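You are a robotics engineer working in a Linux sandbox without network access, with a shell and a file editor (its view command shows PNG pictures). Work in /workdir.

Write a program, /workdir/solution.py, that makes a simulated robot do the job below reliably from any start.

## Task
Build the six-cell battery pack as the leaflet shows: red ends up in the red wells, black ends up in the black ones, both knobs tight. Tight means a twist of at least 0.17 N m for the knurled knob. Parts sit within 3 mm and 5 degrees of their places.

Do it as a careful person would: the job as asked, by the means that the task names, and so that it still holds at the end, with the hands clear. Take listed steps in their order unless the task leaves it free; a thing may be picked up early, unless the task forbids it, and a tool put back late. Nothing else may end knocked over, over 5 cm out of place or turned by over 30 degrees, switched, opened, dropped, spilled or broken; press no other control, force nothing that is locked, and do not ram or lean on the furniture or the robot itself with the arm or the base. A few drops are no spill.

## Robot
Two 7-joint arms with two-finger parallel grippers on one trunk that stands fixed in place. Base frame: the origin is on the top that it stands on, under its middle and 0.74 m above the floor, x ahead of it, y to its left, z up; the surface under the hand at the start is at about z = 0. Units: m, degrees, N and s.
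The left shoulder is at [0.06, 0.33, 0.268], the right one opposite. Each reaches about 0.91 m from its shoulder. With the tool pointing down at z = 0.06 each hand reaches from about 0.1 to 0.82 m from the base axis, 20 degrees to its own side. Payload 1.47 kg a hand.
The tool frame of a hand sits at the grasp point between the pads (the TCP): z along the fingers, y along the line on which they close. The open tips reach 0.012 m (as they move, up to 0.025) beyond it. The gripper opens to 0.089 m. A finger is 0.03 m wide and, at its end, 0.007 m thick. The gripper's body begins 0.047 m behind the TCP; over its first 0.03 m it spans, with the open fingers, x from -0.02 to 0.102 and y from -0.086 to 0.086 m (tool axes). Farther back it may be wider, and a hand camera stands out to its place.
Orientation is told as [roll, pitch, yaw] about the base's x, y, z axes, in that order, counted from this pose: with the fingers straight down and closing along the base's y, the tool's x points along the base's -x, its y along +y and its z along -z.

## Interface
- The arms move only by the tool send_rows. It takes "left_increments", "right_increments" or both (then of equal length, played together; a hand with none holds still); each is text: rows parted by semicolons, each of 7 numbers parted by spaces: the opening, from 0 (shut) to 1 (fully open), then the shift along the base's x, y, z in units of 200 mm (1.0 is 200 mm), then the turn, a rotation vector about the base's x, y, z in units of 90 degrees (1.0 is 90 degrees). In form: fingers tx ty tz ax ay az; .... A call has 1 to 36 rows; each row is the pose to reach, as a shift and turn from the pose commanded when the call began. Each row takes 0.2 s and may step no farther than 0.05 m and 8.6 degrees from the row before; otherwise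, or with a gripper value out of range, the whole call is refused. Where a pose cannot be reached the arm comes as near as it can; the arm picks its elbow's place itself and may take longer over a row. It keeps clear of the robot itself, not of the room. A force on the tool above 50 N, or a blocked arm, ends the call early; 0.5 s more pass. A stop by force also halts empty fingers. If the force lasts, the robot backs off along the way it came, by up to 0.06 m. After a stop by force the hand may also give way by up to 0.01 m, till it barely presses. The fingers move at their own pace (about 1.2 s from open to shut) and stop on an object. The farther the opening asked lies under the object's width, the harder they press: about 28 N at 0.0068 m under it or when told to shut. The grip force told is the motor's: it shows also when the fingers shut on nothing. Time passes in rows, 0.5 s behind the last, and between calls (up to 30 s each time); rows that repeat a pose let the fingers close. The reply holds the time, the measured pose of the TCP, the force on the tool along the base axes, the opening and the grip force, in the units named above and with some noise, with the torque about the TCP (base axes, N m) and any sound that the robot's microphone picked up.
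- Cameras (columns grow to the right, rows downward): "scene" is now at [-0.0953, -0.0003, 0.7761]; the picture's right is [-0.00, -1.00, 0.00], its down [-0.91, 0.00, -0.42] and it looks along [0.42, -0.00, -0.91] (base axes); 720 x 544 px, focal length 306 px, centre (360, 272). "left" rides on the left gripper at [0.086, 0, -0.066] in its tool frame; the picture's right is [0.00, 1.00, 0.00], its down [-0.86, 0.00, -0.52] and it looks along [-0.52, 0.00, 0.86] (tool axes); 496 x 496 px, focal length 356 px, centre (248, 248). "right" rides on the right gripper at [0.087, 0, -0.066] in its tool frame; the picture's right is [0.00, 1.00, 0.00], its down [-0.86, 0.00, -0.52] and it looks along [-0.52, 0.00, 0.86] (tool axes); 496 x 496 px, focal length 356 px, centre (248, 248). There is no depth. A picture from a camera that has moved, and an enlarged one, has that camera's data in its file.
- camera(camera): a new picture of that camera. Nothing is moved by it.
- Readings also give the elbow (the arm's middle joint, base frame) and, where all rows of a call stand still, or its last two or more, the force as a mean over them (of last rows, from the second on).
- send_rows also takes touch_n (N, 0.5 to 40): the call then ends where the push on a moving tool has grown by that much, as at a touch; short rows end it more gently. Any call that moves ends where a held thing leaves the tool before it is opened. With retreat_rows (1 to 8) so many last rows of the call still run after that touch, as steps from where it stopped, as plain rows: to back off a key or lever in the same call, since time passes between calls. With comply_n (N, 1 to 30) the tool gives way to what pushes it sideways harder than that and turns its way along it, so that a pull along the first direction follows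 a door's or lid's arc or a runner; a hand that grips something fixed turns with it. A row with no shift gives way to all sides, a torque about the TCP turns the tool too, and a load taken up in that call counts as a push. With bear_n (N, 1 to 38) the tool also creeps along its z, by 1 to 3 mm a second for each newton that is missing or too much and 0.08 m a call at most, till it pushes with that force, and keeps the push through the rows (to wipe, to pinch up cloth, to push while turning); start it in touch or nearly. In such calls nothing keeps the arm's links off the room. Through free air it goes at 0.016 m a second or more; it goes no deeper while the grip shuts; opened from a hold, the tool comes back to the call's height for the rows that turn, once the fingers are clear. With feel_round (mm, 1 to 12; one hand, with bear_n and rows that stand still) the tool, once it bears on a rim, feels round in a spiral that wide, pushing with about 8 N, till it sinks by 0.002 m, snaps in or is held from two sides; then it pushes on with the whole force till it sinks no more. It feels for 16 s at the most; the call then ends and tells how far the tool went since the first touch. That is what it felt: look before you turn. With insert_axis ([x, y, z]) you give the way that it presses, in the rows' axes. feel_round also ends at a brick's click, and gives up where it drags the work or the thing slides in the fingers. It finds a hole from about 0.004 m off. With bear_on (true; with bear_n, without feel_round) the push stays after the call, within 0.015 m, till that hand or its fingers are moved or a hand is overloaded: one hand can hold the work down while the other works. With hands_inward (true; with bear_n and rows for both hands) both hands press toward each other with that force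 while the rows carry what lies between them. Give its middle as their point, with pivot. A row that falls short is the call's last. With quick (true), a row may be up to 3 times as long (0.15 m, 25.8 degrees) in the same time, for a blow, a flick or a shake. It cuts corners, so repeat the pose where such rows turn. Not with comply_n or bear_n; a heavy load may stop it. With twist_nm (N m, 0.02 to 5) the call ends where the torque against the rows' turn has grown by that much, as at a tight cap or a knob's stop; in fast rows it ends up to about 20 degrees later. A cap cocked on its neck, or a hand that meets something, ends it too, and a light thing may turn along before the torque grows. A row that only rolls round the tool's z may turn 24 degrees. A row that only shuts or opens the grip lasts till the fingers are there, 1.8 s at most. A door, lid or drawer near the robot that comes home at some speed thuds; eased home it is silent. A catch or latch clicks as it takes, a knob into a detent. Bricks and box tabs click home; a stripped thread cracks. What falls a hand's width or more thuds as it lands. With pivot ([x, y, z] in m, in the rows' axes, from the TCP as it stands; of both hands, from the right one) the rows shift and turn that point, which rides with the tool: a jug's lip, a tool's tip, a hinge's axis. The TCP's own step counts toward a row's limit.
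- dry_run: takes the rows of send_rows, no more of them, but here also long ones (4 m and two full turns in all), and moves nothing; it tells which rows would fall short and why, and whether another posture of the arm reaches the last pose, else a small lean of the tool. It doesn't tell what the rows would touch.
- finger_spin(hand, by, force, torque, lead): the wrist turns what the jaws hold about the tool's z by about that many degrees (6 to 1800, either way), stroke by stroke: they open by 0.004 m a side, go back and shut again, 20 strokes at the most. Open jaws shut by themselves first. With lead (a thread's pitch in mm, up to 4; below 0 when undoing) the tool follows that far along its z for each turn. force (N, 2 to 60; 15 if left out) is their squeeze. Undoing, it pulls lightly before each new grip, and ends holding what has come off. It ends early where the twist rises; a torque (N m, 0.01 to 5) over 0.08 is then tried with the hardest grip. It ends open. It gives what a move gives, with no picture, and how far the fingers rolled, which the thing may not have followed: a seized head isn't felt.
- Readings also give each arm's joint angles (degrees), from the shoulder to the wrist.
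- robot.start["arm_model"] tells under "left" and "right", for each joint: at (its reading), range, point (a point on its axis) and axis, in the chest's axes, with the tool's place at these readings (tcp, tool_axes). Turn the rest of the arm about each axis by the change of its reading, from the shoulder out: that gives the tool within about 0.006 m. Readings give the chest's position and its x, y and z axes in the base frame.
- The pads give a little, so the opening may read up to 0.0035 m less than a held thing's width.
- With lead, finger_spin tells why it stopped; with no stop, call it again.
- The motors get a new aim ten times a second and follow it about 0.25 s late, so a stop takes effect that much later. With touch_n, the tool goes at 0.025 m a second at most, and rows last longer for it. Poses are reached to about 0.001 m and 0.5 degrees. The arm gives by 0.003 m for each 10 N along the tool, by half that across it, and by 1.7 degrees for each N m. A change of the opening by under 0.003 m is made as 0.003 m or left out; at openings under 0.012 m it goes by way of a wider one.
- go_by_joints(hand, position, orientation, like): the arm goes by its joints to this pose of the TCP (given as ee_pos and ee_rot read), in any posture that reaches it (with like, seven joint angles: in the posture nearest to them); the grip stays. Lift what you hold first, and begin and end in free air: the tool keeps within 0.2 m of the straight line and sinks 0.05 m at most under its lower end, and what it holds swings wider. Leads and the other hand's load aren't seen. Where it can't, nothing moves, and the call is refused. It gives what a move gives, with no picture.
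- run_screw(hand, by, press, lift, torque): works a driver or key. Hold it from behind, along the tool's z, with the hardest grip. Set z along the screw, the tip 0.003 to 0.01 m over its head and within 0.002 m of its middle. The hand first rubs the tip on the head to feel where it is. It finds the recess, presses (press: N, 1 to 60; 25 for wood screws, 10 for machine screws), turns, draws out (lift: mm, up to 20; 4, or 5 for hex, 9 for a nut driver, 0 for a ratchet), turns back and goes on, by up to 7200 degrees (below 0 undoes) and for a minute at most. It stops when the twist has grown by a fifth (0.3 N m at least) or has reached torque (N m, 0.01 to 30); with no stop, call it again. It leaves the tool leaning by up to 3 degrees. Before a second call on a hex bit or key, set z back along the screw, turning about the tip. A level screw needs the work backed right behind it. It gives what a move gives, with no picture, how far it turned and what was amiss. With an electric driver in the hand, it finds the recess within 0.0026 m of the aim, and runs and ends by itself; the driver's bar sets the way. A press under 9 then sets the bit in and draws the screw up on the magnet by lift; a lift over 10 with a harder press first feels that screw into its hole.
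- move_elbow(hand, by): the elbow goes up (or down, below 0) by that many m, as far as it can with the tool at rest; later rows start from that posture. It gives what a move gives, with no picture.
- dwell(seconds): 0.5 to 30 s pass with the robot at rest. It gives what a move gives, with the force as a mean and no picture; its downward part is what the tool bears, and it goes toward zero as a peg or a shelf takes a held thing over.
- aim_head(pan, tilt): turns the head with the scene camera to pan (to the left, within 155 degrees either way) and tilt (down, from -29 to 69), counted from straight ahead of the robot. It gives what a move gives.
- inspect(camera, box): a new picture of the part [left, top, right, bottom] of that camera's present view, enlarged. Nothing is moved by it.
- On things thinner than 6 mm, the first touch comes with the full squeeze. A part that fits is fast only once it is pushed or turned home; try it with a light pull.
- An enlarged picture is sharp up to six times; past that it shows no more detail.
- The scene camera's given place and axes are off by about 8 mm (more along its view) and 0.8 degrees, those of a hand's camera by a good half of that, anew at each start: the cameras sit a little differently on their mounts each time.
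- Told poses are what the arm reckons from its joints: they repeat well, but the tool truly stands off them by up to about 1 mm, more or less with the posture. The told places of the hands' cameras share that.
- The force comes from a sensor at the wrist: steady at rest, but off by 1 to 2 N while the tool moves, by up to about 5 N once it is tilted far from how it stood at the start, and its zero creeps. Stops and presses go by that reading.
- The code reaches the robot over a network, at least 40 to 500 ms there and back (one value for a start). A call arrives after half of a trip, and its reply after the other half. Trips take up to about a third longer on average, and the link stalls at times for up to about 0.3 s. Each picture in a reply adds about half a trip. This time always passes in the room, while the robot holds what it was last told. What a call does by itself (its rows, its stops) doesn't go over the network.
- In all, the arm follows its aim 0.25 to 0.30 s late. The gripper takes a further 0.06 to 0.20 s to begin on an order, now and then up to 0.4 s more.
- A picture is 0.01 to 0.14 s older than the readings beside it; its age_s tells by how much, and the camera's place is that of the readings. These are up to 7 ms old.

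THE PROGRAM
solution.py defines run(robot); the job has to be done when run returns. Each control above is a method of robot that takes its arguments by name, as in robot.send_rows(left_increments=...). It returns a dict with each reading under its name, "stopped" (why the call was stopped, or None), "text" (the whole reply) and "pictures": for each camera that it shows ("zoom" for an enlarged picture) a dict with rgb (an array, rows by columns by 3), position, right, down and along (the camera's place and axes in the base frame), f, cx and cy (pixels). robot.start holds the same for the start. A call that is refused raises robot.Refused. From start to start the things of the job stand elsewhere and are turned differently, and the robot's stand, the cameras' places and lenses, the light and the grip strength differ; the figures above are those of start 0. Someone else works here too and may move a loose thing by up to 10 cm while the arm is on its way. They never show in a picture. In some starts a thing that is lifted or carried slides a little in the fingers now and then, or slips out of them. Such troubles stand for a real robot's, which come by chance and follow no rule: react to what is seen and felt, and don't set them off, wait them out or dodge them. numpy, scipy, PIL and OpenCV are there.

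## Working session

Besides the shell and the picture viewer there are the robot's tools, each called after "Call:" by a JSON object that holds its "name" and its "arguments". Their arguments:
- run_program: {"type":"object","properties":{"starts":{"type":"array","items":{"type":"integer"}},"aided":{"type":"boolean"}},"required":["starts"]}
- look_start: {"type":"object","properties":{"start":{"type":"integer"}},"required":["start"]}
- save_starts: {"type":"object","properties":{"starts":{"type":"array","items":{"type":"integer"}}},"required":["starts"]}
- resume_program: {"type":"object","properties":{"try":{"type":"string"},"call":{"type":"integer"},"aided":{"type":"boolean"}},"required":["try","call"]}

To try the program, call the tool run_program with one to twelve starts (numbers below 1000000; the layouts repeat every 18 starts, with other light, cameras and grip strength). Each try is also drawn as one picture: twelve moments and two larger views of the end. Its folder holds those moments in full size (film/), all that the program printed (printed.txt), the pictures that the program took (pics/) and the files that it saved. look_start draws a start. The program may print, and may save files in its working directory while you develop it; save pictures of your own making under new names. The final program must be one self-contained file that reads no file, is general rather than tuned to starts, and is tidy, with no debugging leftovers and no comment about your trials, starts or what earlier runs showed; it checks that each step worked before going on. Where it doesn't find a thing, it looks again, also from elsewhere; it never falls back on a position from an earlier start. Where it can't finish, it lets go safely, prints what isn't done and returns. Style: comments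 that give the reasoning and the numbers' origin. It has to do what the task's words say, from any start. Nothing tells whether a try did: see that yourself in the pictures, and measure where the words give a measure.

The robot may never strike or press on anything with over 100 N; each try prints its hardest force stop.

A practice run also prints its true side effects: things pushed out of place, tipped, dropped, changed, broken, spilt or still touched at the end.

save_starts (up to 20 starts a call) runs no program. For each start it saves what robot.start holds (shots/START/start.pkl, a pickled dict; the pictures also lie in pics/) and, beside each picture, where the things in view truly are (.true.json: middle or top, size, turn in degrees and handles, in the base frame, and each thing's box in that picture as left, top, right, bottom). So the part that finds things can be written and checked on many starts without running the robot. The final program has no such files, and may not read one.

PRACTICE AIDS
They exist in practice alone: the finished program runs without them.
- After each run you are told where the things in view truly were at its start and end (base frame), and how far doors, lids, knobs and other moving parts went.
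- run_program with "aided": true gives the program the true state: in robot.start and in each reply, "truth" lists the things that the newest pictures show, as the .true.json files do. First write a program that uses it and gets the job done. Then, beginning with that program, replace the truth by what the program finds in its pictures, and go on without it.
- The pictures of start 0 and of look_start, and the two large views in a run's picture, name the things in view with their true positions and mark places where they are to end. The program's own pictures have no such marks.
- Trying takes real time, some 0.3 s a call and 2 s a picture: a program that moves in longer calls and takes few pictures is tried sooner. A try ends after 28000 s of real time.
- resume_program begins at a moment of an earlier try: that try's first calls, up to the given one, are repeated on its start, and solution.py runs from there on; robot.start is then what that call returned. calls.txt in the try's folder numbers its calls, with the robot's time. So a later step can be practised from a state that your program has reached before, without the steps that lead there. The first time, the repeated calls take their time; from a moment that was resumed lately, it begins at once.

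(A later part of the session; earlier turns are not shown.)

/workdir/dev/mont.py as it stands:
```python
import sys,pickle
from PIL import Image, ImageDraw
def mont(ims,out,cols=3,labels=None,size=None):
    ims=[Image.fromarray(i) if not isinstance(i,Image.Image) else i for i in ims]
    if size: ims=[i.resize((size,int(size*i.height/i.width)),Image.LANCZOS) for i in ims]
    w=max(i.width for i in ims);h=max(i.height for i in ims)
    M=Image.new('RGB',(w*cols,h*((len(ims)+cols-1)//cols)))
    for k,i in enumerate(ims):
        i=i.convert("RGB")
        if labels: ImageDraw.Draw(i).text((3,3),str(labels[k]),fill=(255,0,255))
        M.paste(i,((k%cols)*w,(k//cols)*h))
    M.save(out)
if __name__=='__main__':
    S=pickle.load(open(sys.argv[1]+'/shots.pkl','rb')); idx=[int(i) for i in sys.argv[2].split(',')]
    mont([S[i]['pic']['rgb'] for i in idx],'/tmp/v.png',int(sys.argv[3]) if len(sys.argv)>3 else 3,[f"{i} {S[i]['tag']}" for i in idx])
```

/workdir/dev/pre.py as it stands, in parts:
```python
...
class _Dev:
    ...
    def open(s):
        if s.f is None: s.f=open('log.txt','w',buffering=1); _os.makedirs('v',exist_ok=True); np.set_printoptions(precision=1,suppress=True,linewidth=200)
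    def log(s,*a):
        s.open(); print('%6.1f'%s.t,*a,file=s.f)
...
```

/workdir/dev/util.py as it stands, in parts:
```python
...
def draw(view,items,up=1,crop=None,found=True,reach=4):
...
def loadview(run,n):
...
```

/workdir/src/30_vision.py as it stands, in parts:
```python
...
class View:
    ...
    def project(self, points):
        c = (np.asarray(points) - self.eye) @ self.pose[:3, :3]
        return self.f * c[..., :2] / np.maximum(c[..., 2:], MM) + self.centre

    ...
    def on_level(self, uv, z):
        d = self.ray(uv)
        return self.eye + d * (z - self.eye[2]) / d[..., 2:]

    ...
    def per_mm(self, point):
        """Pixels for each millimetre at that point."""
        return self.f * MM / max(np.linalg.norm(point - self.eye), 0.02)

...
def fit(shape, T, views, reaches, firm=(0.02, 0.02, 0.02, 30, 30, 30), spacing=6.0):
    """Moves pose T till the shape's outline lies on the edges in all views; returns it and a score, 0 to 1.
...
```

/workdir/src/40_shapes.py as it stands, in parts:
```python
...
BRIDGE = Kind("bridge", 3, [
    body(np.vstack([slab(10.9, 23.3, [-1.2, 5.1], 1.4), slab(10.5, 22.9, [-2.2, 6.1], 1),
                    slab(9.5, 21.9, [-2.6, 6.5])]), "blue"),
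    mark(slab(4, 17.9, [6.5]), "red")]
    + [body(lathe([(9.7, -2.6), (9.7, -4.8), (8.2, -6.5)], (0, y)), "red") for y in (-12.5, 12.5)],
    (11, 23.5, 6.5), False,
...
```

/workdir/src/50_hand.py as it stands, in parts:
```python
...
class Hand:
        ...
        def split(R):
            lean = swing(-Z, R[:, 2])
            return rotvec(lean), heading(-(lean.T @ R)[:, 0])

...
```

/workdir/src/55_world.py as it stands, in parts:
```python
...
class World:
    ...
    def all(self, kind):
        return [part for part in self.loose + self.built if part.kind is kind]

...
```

```bash
cd /workdir && L=runs/013_start17/log.txt; grep -v '    \.' $L | grep -v 'hole\|survey' | cut -c1-400 | awk '/examined grid/{f=1} f||/DONE|TROUBLE|STAGE|peck|LENI/'
```

```text
 123.7 peck left 0.5 push [-0.6  0.1  1. ] d[ -0.5  -0.1 -24.2] r[0. 0. 0.]
 127.3 DONE red end up in well 1 (-24.7 -12.4 13.0|y90.1 t0.8)
 166.7 peck left 0.5 push [0.  0.2 1.2] d[  0.2  -0.8 -24.7] r[0. 0. 0.]
 170.6 DONE red end up in well 4 (0.4 12.5 14.1|y89.9 t1.2)
 224.9 peck left 11.6 push [ 0.   0.1 -0.1] d[ -0.4  -0.1 -13.1] r[0. 0. 0.]
 228.7 DONE red end up in well 5 (24.9 -12.4 13.1|y135.0 t0.2)
 284.5 peck left 13.3 push [-0.4 -0.4  0.2] d[  0.3  -0.4 -12.4] r[-0.1 -0.  -0. ]
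 288.1 DONE black end up in well 2 (-24.9 12.8 12.8|y74.9 t179.7)
 331.0 peck left 14.2 push [ 0.1 -0.3 -0.1] d[ -0.1   0.  -11.7] r[-0.  -0.1  0. ]
 334.6 DONE black end up in well 3 (0.1 -12.6 13.1|y135.0 t179.7)
 378.3 peck left 14.7 push [ 0.2  0.1 -0.2] d[  0.    0.3 -10.6] r[0. 0. 0.]
 382.0 DONE black end up in well 6 (25.3 12.6 12.7|y75.0 t179.6)
 403.1 examined grid (399.1 -67.2 18.8|y13.7 t0.0) 0.97 was (399.1 -68.0 18.0|y13.9 t0.0)
 410.5 DIRECT grid r c5.0 w54 gap6 at[28.  0. 20.] lean+0/+0 yaw13 -> (318 120 t0) lean+0/+0 yaw90
 419.9 confirm d[-0.6 -0.4  0.3] r[0. 0. 0.] 0.97
 429.1 held d[ 0.3 -0.1 -0.3] r[-0.1 -0.1 -0. ] 0.92 | loose d[ 0.3 -0.1 -0.3] r[-0.1 -0.  -0. ] 0.91
 435.1 held d[-0.1  0.   0.1] r[0.  0.1 0. ] 0.81 | loose d[-0.1  0.   0.1] r[0.  0.1 0. ] 0.80
 435.1 carrier d[ 0.5  0.3 -0. ] r[-0. -0.  0.] 1.00
 441.3 short 0.0 miss [-0.7  0.1]
 443.3 peck left 37.7 push [-0.2 -0.1 -0.1] d[ 0.   0.1 -3.9] r[0. 0. 0.]
 447.7 peck left 37.4 push [-0.2 -0.2 -0.1] d[ 1.1  0.1 -4.2] r[-0.1 -0.   0. ]
 460.4 peck left 0.6 push [ 1.3 -0.1  0.7] d[ -0.5  -0.2 -41. ] r[ 0.2 -0.1 -0.1]
 464.1 confirm d[-0.3  0.1  0.5] r[ 0.2  0.1 -0.4] 0.97
 464.1 DONE grid (-0.1 -0.3 44.5|y179.6 t0.3)
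 485.8 examined bridge (239.1 17.6 18.4|y160.2 t0.0) 0.85 was (238.9 17.2 18.0|y160.1 t0.0)
 485.8 DIRECT bridge l c4.1 w47 gap6 at[ 0.  0. 24.] lean+0/+0 yaw-19 -> (318 145 t0) lean+0/+0 yaw-89
 492.5 confirm d[ 0.1 -0.  -0.2] r[-0. -0.  0.] 0.96
 498.7 held d[ 0.  0. -0.] r[-0.1  0.8  0.1] 0.93 | loose d[ 0.5  0.  -0.4] r[-0.2  2.9  0.2] 0.97
 505.6 held d[ 0.1  0.  -0.1] r[-0.1  0.1  0.1] 0.94 | loose d[ 0.4  0.  -0.4] r[-0.1  0.6  0.1] 0.94
 505.6 carrier d[-1.4 -0.9 -0. ] r[ 0.   0.  -0.2] 0.76
 509.5 short 0.0 miss [-0.4  0.2]
 512.0 peck left 0.6 push [0.  0.2 0.5] d[ 0.6  0.  -6. ] r[0. 0. 0.]
 515.3 confirm d[-0.8 -0.2  0.1] r[-0.4 -0.  -0.2] 0.99
 515.3 DONE bridge 1 (-24.8 -0.8 54.6|y179.8 t0.4)
 531.4 examined bridge (431.9 -156.0 18.3|y116.4 t2.2) 0.84 was (432.0 -155.9 18.0|y116.4 t0.0)
 531.4 STAGE bridge r c5.7 w22 gap6 at[17.  0. 26.] lean+0/+2 yaw26 -> (398 0 t0) lean+0/+0 yaw60
 542.6 confirm d[-0.4  0.  -0.2] r[0.4 0.5 0.3] 0.90
 552.4 held d[-0.3  0.  -0.1] r[ 0.1 -0.1 -0.1] 0.95 | loose d[-0.3  0.  -0.1] r[ 0.1 -0.2 -0.1] 0.96
 559.7 held d[-0.1  0.   0. ] r[ 0.1  0.  -0.1] 0.93 | loose d[-0.1  0.   0. ] r[ 0.1 -0.  -0.1] 0.95
 565.7 set down at d[-0.3  0.1 -0.1] r[-0.   0.3  0. ]
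 578.2 examined bridge (275.9 -140.6 18.5|y129.4 t0.0) 0.93 was (276.4 -141.4 17.4|y129.5 t0.0)
 585.0 DIRECT bridge l c5.6 w47 gap6 at[-8.  0. 24.] lean+0/+0 yaw-50 -> (318 120 t0) lean+0/+0 yaw-89
 595.7 confirm d[ 0.7  0.2 -0.1] r[-0. -0.  0.] 0.96
 603.3 held d[ 0.2  0.  -0.1] r[-0.   0.4  0. ] 0.89 | loose d[ 0.8 -0.  -0.7] r[-0.   1.7  0. ] 0.97
 609.4 held d[ 0.   0.  -0.1] r[-0.1  0.   0.1] 0.95 | loose d[ 0.1  0.  -0.1] r[-0.1  0.1  0.1] 0.95
 612.6 held d[ 0.2  0.  -0.1] r[-0.  -0.1  0. ] 0.92 | loose d[ 0.4 -0.  -0.4] r[-0.   0.1  0. ] 0.92
 612.6 carrier d[-0.2  0.2 -0. ] r[ 0. -0. -0.] 1.00
 615.1 short 0.0 miss [-0.3  0.1]
 617.7 peck left 0.4 push [-0.1  0.   0.6] d[ 0.5 -0.3 -5.8] r[0. 0. 0.]
 621.1 confirm d[-0.3  0.2  0.1] r[-1.4  0.3 -0.2] 0.97
 621.1 DONE bridge 2 (-0.2 -0.3 54.6|y179.9 t1.4)
 629.1 examined bridge (397.9 1.1 17.9|y149.9 t3.8) 0.86 was (398.5 0.5 18.4|y150.0 t0.3)
 629.1 DIRECT bridge l c4.6 w47 gap6 at[-8.  0. 24.] lean-3/+0 yaw-30 -> (318 95 t0) lean+0/+0 yaw-89
 637.1 confirm d[ 0.1 -0.2  0. ] r[-0.9 -1.8  0.2] 0.96
 647.2 held d[ 0.2  0.  -0.1] r[ 0.   1.1 -0. ] 0.84 | loose d[ 1.2 -0.  -0.9] r[ 0.1  2.6 -0. ] 0.92
 653.2 held d[ 0.2  0.  -0.2] r[ 0.   0.3 -0. ] 0.89 | loose d[ 0.7 -0.  -0.6] r[ 0.   1.2 -0. ] 0.87
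 656.4 held d[ 0.2 -0.  -0.2] r[ 0.   0.1 -0. ] 0.91 | loose d[ 0.9 -0.  -0.8] r[ 0.   0.7 -0. ] 0.90
 656.4 carrier d[-0.   0.2 -0. ] r[ 0. -0.  0.] 0.98
 658.9 short 0.0 miss [-0.2 -0.6]
 661.3 peck left 0.1 push [-0.1 -0.1  0.5] d[ 0.1  0.3 -5.7] r[0. 0. 0.]
 664.6 confirm d[ 0.  -0.3 -0.4] r[-1.6  0.4 -0.3] 0.98
 664.6 DONE bridge 3 (25.3 0.0 54.1|y179.7 t1.7)
 684.8 examined cover (298.9 -29.6 25.1|y-90.0 t0.0) 0.93 was (299.7 -30.2 23.0|y-89.9 t0.0)
 684.8 DIRECT cover l c4.2 w53 gap6 at[28.  0. 22.] lean+0/+0 yaw-90 -> (318 120 t0) lean+0/+0 yaw-89
 693.9 confirm d[ 0.2  0.2 -0.1] r[-0. -0. -0.] 1.00
 700.0 held d[ 0.1  0.  -0.2] r[-0.  -0.1 -0.1] 0.96 | loose d[ 0.1  0.  -0.2] r[-0.  -0.1 -0.1] 0.96
 705.1 held d[-0.  0. -0.] r[-0.  0. -0.] 0.96 | loose d[-0.  0. -0.] r[-0.  0. -0.] 0.96
 705.1 carrier d[ 0.4 -0.1 -0. ] r[ 0.  -0.  -0.1] 0.95
 707.7 short 0.0 miss [ 0.3 -0. ]
 709.7 peck left 14.1 push [-0.4  0.4  0.5] d[-0.1  0.  -3.8] r[-0.1  0.1 -0.1]
 713.7 peck left 15.1 push [0.1 0.1 0.6] d[ 1.6 -0.7 -2.8] r[-0.1  0.   0. ]
 721.0 peck left -0.0 push [0.2 0.  1.1] d[ -1.3   0.3 -17.9] r[-0.1  0.   0. ]
 724.3 confirm d[-0.5  0.  -0.5] r[-0.1 -0.1 -0.1] 0.98
 724.3 DONE cover (-0.0 -0.5 65.5|y-0.1 t0.1)
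 740.1 examined knob (282.7 276.0 18.5|y-2.9 t0.0) 0.99 was (282.4 277.0 18.8|y0.1 t0.0)
 746.0 DIRECT knob r c8.2 w24 gap6 at[ 0.  0. 22.] lean+0/+0 yaw135 -> (318 168 t0) lean+0/+0 yaw92
 759.3 confirm d[0.2 0.1 0. ] r[ 0.  -0.   0.1] 1.00
 765.9 held d[-0.5  0.  -0.2] r[-0.   0.1  0. ] 1.00 | loose d[-0.1  0.  -0.5] r[-0.  1.  0.] 1.00
 769.8 held d[ 0.4 -0.  -0.1] r[ 0.  -0.2 -0. ] 0.99 | loose d[ 0.9 -0.  -0.7] r[ 0.   0.8 -0. ] 0.99
 769.8 carrier d[-0.1  0.1  0. ] r[-0.  -0.  -0.1] 0.87
 773.5 short 0.0 miss [ 0.3 -0.2]
 776.2 peck left 2.1 push [-0.2  0.7  1. ] d[ 0.1  0.3 -5.4] r[ 0.1  0.  -0. ]
 843.3 orce: [-0.32, 0.47, -0.23]
left_moment: [-0.08, -0.04, -0.02]
left_opening: 0.0888
left_grasp_force: 0.0
left_joint angles: [-31.9, -4.9, -28.1, 109.9, -2.0, 74.5, -14.2]
left_elbow: [0.065, 0.3619, 0.564]
right_ee_pos: [0.3204, 0.1676, 0.1398]
right_ee_rot: [0.4, 1.2, -93.4]
right_ft_force: [0.0, -0.1, 0.5]
right_mean force: [-0.13, -0.22, 0.43]
right_moment: [0.05, 0.04, 0.01]
right_opening: 0.0372
right_grasp_force: 0.1
right_joint angles: [-82.9, -27.1, 139.9, 103.3, 20.9, 55.8, -38.1]
right_elbow: [0.073, -0.1579, 0.511]
chest position: [-0.0001, -0.0001, 0.2679]
chest axes: [[1.0, 0.0, 0.0], [0.0, 1.0, 0.0], [0.0, 0.0, 1.0]]
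head pan, tilt: [13.7, 60.1]
fingers rolled: 907.0
strokes: 6
 903.6 force: [-0.45, 0.49, -0.2]
left_moment: [-0.07, -0.06, -0.02]
left_opening: 0.0888
left_grasp_force: 0.1
left_joint angles: [-31.9, -4.9, -28.1, 109.9, -2.0, 74.5, -14.1]
left_elbow: [0.065, 0.3619, 0.564]
right_ee_pos: [0.3189, 0.1681, 0.1375]
right_ee_rot: [-0.7, -1.4, 56.2]
right_ft_force: [0.0, 0.0, 0.8]
right_mean force: [-0.06, 0.1, 0.68]
right_moment: [0.02, 0.04, 0.01]
right_opening: 0.0372
right_grasp_force: 0.0
right_joint angles: [-59.0, -54.9, 101.0, 100.2, 56.1, 73.6, 152.7]
right_elbow: [-0.0219, -0.093, 0.4279]
chest position: [-0.0001, -0.0001, 0.2679]
chest axes: [[1.0, 0.0, 0.0], [0.0, 1.0, 0.0], [0.0, 0.0, 1.0]]
head pan, tilt: [13.7, 60.1]
fingers rolled: 930.0
strokes: 6
 943.9 
left_opening: 0.0888
left_grasp_force: 0.1
left_joint angles: [-31.9, -4.9, -28.1, 109.9, -2.0, 74.5, -14.2]
left_elbow: [0.065, 0.3619, 0.564]
right_ee_pos: [0.3199, 0.168, 0.1373]
right_ee_rot: [-1.3, -0.7, 95.5]
right_ft_force: [0.0, -0.2, 0.4]
right_mean force: [0.24, -0.32, 0.42]
right_moment: [0.06, 0.04, 0.01]
right_opening: 0.0364
right_grasp_force: 0.0
right_joint angles: [-61.1, -48.3, 107.0, 100.9, 49.4, 68.6, 116.5]
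right_elbow: [-0.007, -0.1051, 0.451]
chest position: [-0.0001, -0.0001, 0.2679]
chest axes: [[1.0, 0.0, 0.0], [0.0, 1.0, 0.0], [0.0, 0.0, 1.0]]
head pan, tilt: [13.7, 60.1]
fingers rolled: 327.0
strokes: 4
stopped: the twist at the wrist rose to the torque asked for
 947.4 confirm d[ 0.6 -0.3 -2.8] r[ 0.6  0.4 -0.2] 0.95
 947.4 LENIENT knob 1 (-47.7 0.6 77.2|y44.8 t0.7)
 963.8 examined knob (405.4 424.5 18.2|y5.9 t0.0) 0.93 was (401.3 423.0 24.6|y125.0 t87.3)
 963.8 DIRECT knob l c4.9 w24 gap6 at[ 0.  0. 22.] lean+0/+0 yaw-59 -> (318 72 t0) lean+0/+0 yaw-95
 973.7 confirm d[-0.1  0.4  0.2] r[ 0.   0.  -0.2] 1.00
 980.3 held d[-0.4  0.  -0. ] r[ 0.   0.2 -0. ] 1.00 | loose d[-0.1  0.  -0.3] r[0. 1. 0.] 1.00
 987.0 held d[ 0.1  0.  -0.1] r[ 0. -0.  0.] 1.00 | loose d[ 0.3 -0.  -0.2] r[ 0.   0.4 -0. ] 1.00
 987.0 carrier d[ 0.1 -0.1 -0. ] r[ 0.   0.  -0.4] 1.00
 991.0 short 0.0 miss [-0.6  0.1]
 993.7 peck left 1.4 push [ 0.5 -0.4  0.7] d[ 0.7 -0.2 -5.4] r[0.  0.2 0. ]
1057.4  force: [-0.23, 0.58, -0.2]
left_moment: [-0.1, -0.03, -0.02]
left_opening: 0.038
left_grasp_force: 0.1
left_joint angles: [41.3, -12.9, 3.2, 146.4, 1.9, 46.2, -153.5]
left_elbow: [0.047, 0.3371, 0.565]
right_ee_pos: [0.2803, -0.7299, 0.2993]
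right_ee_rot: [-0.3, -0.3, 134.8]
right_ft_force: [-0.1, -0.1, 0.3]
right_mean force: [-0.12, -0.09, 0.32]
right_moment: [0.04, 0.03, 0.0]
right_opening: 0.0304
right_grasp_force: 0.1
right_joint angles: [-40.9, -4.4, -19.6, 109.8, -1.3, 74.7, -14.9]
right_elbow: [0.069, -0.361, 0.5639]
chest position: [-0.0001, -0.0001, 0.2679]
chest axes: [[1.0, 0.0, 0.0], [0.0, 1.0, 0.0], [0.0, 0.0, 1.0]]
head pan, tilt: [13.7, 60.1]
fingers rolled: 1000.0
strokes: 7
1119.4 force: [-0.35, 0.49, -0.32]
left_moment: [-0.08, -0.02, -0.01]
left_opening: 0.0376
left_grasp_force: 0.1
left_joint angles: [42.0, -12.5, 2.5, 146.3, 1.6, 46.2, -153.9]
left_elbow: [0.049, 0.3369, 0.565]
right_ee_pos: [0.2803, -0.7299, 0.2993]
right_ee_rot: [-0.3, -0.3, 134.8]
right_ft_force: [0.0, -0.1, 0.2]
right_mean force: [-0.07, -0.14, 0.31]
right_moment: [0.04, 0.04, 0.0]
right_opening: 0.0304
right_grasp_force: 0.1
right_joint angles: [-40.9, -4.4, -19.6, 109.8, -1.3, 74.7, -14.9]
right_elbow: [0.069, -0.361, 0.5639]
chest position: [-0.0001, -0.0001, 0.2679]
chest axes: [[1.0, 0.0, 0.0], [0.0, 1.0, 0.0], [0.0, 0.0, 1.0]]
head pan, tilt: [13.7, 60.1]
fingers rolled: 900.0
strokes: 6
1153.3 2]
left_opening: 0.0372
left_grasp_force: 0.1
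left_joint angles: [23.5, -13.3, 21.0, 146.3, 7.2, 46.1, 4.2]
left_elbow: [0.0341, 0.321, 0.5641]
right_ee_pos: [0.2803, -0.7299, 0.2993]
right_ee_rot: [-0.3, -0.3, 134.8]
right_ft_force: [-0.1, 0.0, 0.3]
right_mean force: [-0.1, -0.03, 0.33]
right_moment: [0.02, 0.03, 0.01]
right_opening: 0.0304
right_grasp_force: 0.0
right_joint angles: [-40.9, -4.4, -19.6, 109.8, -1.3, 74.7, -14.9]
right_elbow: [0.069, -0.361, 0.5639]
chest position: [-0.0001, -0.0001, 0.2679]
chest axes: [[1.0, 0.0, 0.0], [0.0, 1.0, 0.0], [0.0, 0.0, 1.0]]
head pan, tilt: [13.7, 60.1]
fingers rolled: 182.0
strokes: 4
stopped: the twist at the wrist rose to the torque asked for
1156.8 confirm d[-0.  -0.1 -2.9] r[ 0.5  0.5 -0.2] 0.98
1156.8 LENIENT knob 2 (48.1 -0.0 77.1|y59.8 t0.7)
```

View /workdir/runs/013_start17/film.png

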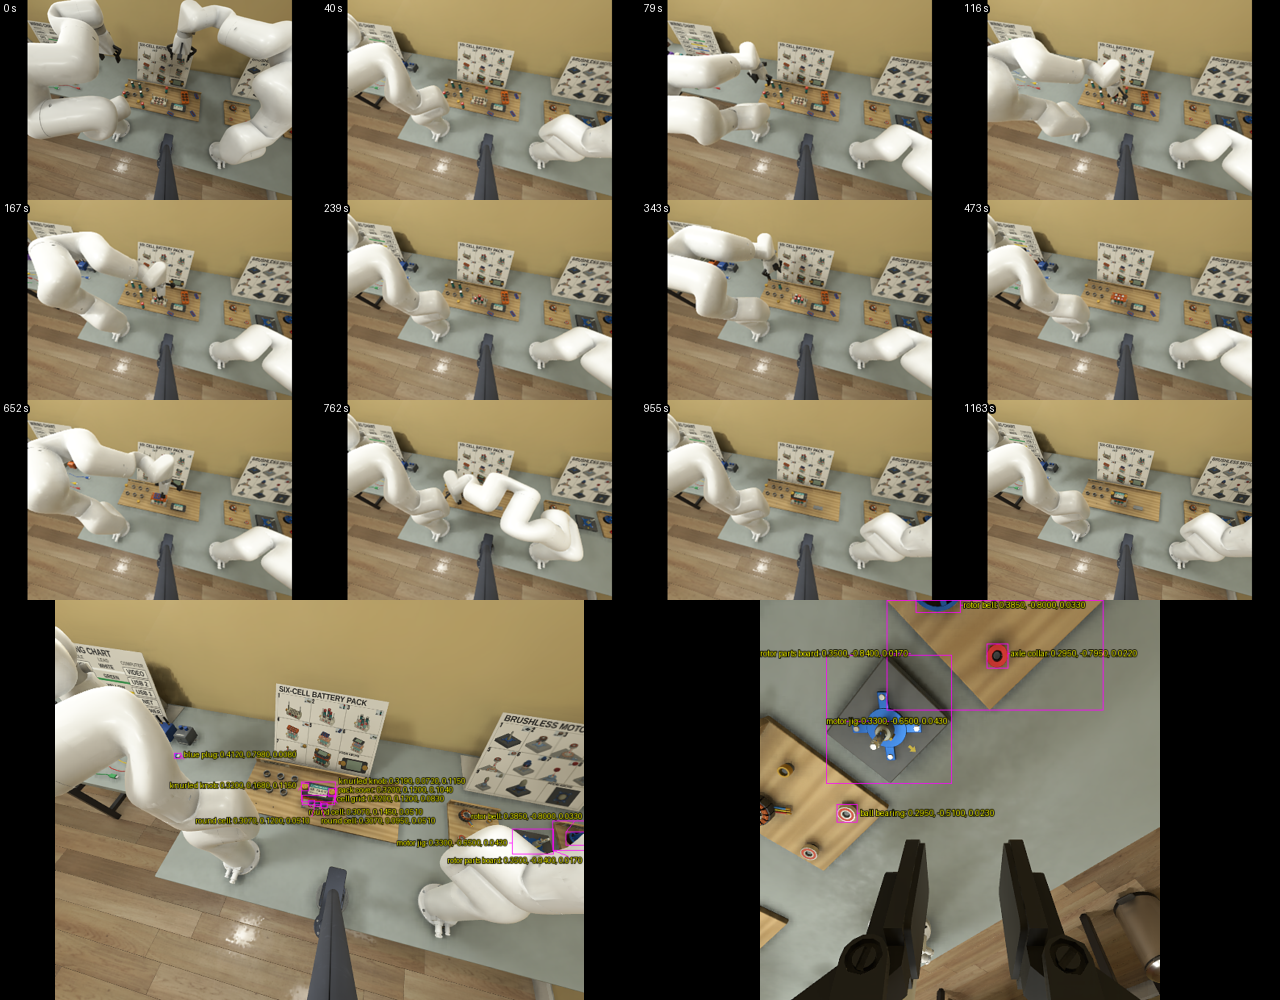

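```bash
cd /workdir && ls runs/013_start17; grep finger_spin runs/013_start17/log.txt | cut -c1-330; sed -n '/^ 435.1 carrier/,/^ 460.4 peck/p' runs/013_start17/log.txt | cut -c1-200
```

```text
calls.txt
film
film.png
log.txt
pics
printed.txt
solution.py
v
 843.3     .390 r finger_spin x1 {'hand': 'right', 'by': 1800, 'force': 20, 'torque': 0.24, 'lead': 0.8} (319.4 168.2 140.5|y86.6 t178.8) op 37.2 g 0 F [-0.1 -0.2  0.4] M [5. 4. 1.] q [-83 -27 140 103  21  56 -38] e0.51  fingers rolled: 907.0 strokes: 6
 903.6     .391 r finger_spin x1 {'hand': 'right', 'by': 1800, 'force': 20, 'torque': 0.24, 'lead': 0.8} (317.9 168.7 138.2|y-123.8 t178.5) op 37.2 g 0 F [-0.1  0.1  0.7] M [2. 4. 1.] q [-59 -55 101 100  56  74 153] e0.43  fingers rolled: 930.0 strokes: 6
 943.9     .392 r finger_spin x1 {'hand': 'right', 'by': 1800, 'force': 20, 'torque': 0.24, 'lead': 0.8} (318.9 168.6 138.0|y-84.5 t178.5) op 36.4 g 0 F [ 0.2 -0.3  0.4] M [6. 4. 1.] q [-61 -48 107 101  49  69 116] e0.45 the twist at the wrist rose to the torque asked for fingers rolled: 327.0 strokes: 4
1057.4     .416 l finger_spin x1 {'hand': 'left', 'by': 1800, 'force': 20, 'torque': 0.24, 'lead': 0.8} (318.7 72.5 139.9|y163.4 t179.2) op 38.0 g 0 F [-0.2  0.6 -0.2] M [-10.  -3.  -2.] q [  41  -13    3  146    2   46 -154] e0.56  fingers rolled: 1000.0 strokes: 7
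1119.4     .417 l finger_spin x1 {'hand': 'left', 'by': 1800, 'force': 20, 'torque': 0.24, 'lead': 0.8} (318.4 72.4 137.8|y162.6 t179.3) op 37.6 g 0 F [-0.3  0.5 -0.3] M [-8. -2. -1.] q [  42  -12    2  146    2   46 -154] e0.56  fingers rolled: 900.0 strokes: 6
1153.3     .418 l finger_spin x1 {'hand': 'left', 'by': 1800, 'force': 20, 'torque': 0.24, 'lead': 0.8} (319.0 72.0 137.2|y-35.0 t179.4) op 37.2 g 0 F [-0.3  0.4 -0.4] M [-9. -5. -2.] q [ 24 -13  21 146   7  46   4] e0.56 the twist at the wrist rose to the torque asked for fingers rolled: 182.0 strokes: 4
 435.1 carrier d[ 0.5  0.3 -0. ] r[-0. -0.  0.] 1.00
 437.5     .217 r send_rows x3  (318.6 93.3 143.6|y90.0 t179.5) op 54.0 g 24 F [0.  0.2 0.1] M [-1.  2.  2.] q [-84 -14 140 118  11  52 -40] e0.54 
 438.8     .218 r send_rows x2  (319.8 93.6 143.5|y90.0 t179.5) op 54.0 g 24 F [0.  0.1 0. ] M [-1.  2.  2.] q [-84 -14 140 118  11  52 -40] e0.54 
 440.0     .219 r send_rows x2  (320.0 92.1 143.2|y90.0 t179.5) op 54.0 g 23 F [0.  0.4 0.2] M [-5.  2.  2.] q [-84 -14 140 118  11  52 -40] e0.54 
 441.3     .220 r send_rows x2  (318.7 93.1 143.1|y90.0 t179.5) op 54.0 g 24 F [0.1 0.1 0. ] M [0. 3. 2.] q [-84 -14 140 118  11  52 -40] e0.54 
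 441.3 short 0.0 miss [-0.7  0.1]
 443.3     .221 r send_rows x36 {'touch_n': 3} (318.7 93.2 139.2|y90.0 t179.5) op 54.0 g 24 F [-0.1  0.  -0.1] M [-3.  2.  1.] q [-84 -14 140 118  12  52 -40] e0.54 stopped in row 6 (right hand): TOUC
 443.3 peck left 37.7 push [-0.2 -0.1 -0.1] d[ 0.   0.1 -3.9] r[0. 0. 0.]
 444.6     .222 r send_rows x2  (318.9 93.3 141.3|y90.0 t179.5) op 54.0 g 24 F [0.1 0.2 0.1] M [-2.  3.  2.] q [-84 -14 140 118  12  52 -40] e0.54 
 445.8     .223 r send_rows x2  (319.9 93.1 141.0|y90.0 t179.5) op 54.0 g 24 F [0.1 0.4 0. ] M [-5.  4.  2.] q [-84 -14 140 118  12  52 -40] e0.54 
 447.7     .224 r send_rows x36 {'touch_n': 3} (319.8 93.2 138.9|y90.0 t179.4) op 54.0 g 24 F [-0.1  0.2 -0.1] M [-4.  5.  1.] q [-84 -15 140 118  12  52 -40] e0.54 stopped in row 5 (right hand): TOUC
 447.7 peck left 37.4 push [-0.2 -0.2 -0.1] d[ 1.1  0.1 -4.2] r[-0.1 -0.   0. ]
 448.9     .225 r send_rows x2  (320.0 93.3 141.0|y90.0 t179.5) op 54.0 g 24 F [-0.1  0.3  0.2] M [-3.  1.  1.] q [-84 -14 140 118  12  52 -40] e0.54 
 450.1     .226 r send_rows x2  (317.9 92.8 141.8|y90.0 t179.5) op 54.0 g 24 F [ 0.1  0.3 -0.1] M [-4.  3.  1.] q [-83 -14 140 118  11  52 -40] e0.54 
 458.2     .227 r send_rows x36 {'touch_n': 3} (318.4 93.1 106.3|y90.0 t179.4) op 54.0 g 24 F [ 0.9 -1.  -0.6] M [-6.  1.  0.] q [-84 -18 141 120  16  47 -43] e0.53 
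 460.4     .228 r send_rows x10 {'touch_n': 3} (318.2 92.9 102.1|y89.9 t179.8) op 54.0 g 24 F [1.4 0.2 0.6] M [ 2.  1. -1.] q [-84 -19 141 120  16  46 -43] e0.53 stopped in row 7 (right hand): TOUCH
 460.4 peck left 0.6 push [ 1.3 -0.1  0.7] d[ -0.5  -0.2 -41. ] r[ 0.2 -0.1 -0.1]
```

```bash
cd /workdir && export OMP_NUM_THREADS=1; cat > dev/t.py <<'E'
from util import *
run='013_start17'
L=[l.split() for l in open(f'runs/{run}/log.txt') if ' view ' in l and 'scene' not in l]
ns=[int(l[1][1:]) for l in L if 465<float(l[0])<666]
ims=[];lab=[]
for n in ns:
    v=loadview(run,n); w=v.world
    if v.load: T=v.tool@v.load[1]
    else:
        c=v.on_level(v.size/2,0.03); P=[p for p in w.all(BRIDGE)]; T=min(P,key=lambda p:np.linalg.norm(v.project(p.middle)-v.size/2)).pose
    T,s=fit(BRIDGE.shape,T,[v],(3,2,1),(0.003,0.003,0.0005,.01,.01,3))
    if v.per_mm(T[:3,3])<4.5: continue
    im=draw(v,[(BRIDGE.shape,T)]); x,y=v.project(T[:3,3]).astype(int); r=int(v.per_mm(T[:3,3])*32)
    im=np.pad(im,((r,r),(r,r),(0,0)))[y:y+2*r,x:x+2*r]; ims.append(im); lab.append('%d %.2f'%(n,s))
print(lab); mont(ims[:8],'/tmp/v.png',4,lab,400)
E
rm -f /tmp/v.png; python3 dev/t.py
```

```text
['243 0.96', '247 0.93', '250 0.94', '257 0.95', '266 0.88', '273 0.95', '276 0.95', '290 0.98', '295 0.89', '298 0.96', '301 0.93', '307 0.97', '315 0.78', '322 0.83', '325 0.83', '328 0.89', '334 0.79']
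```

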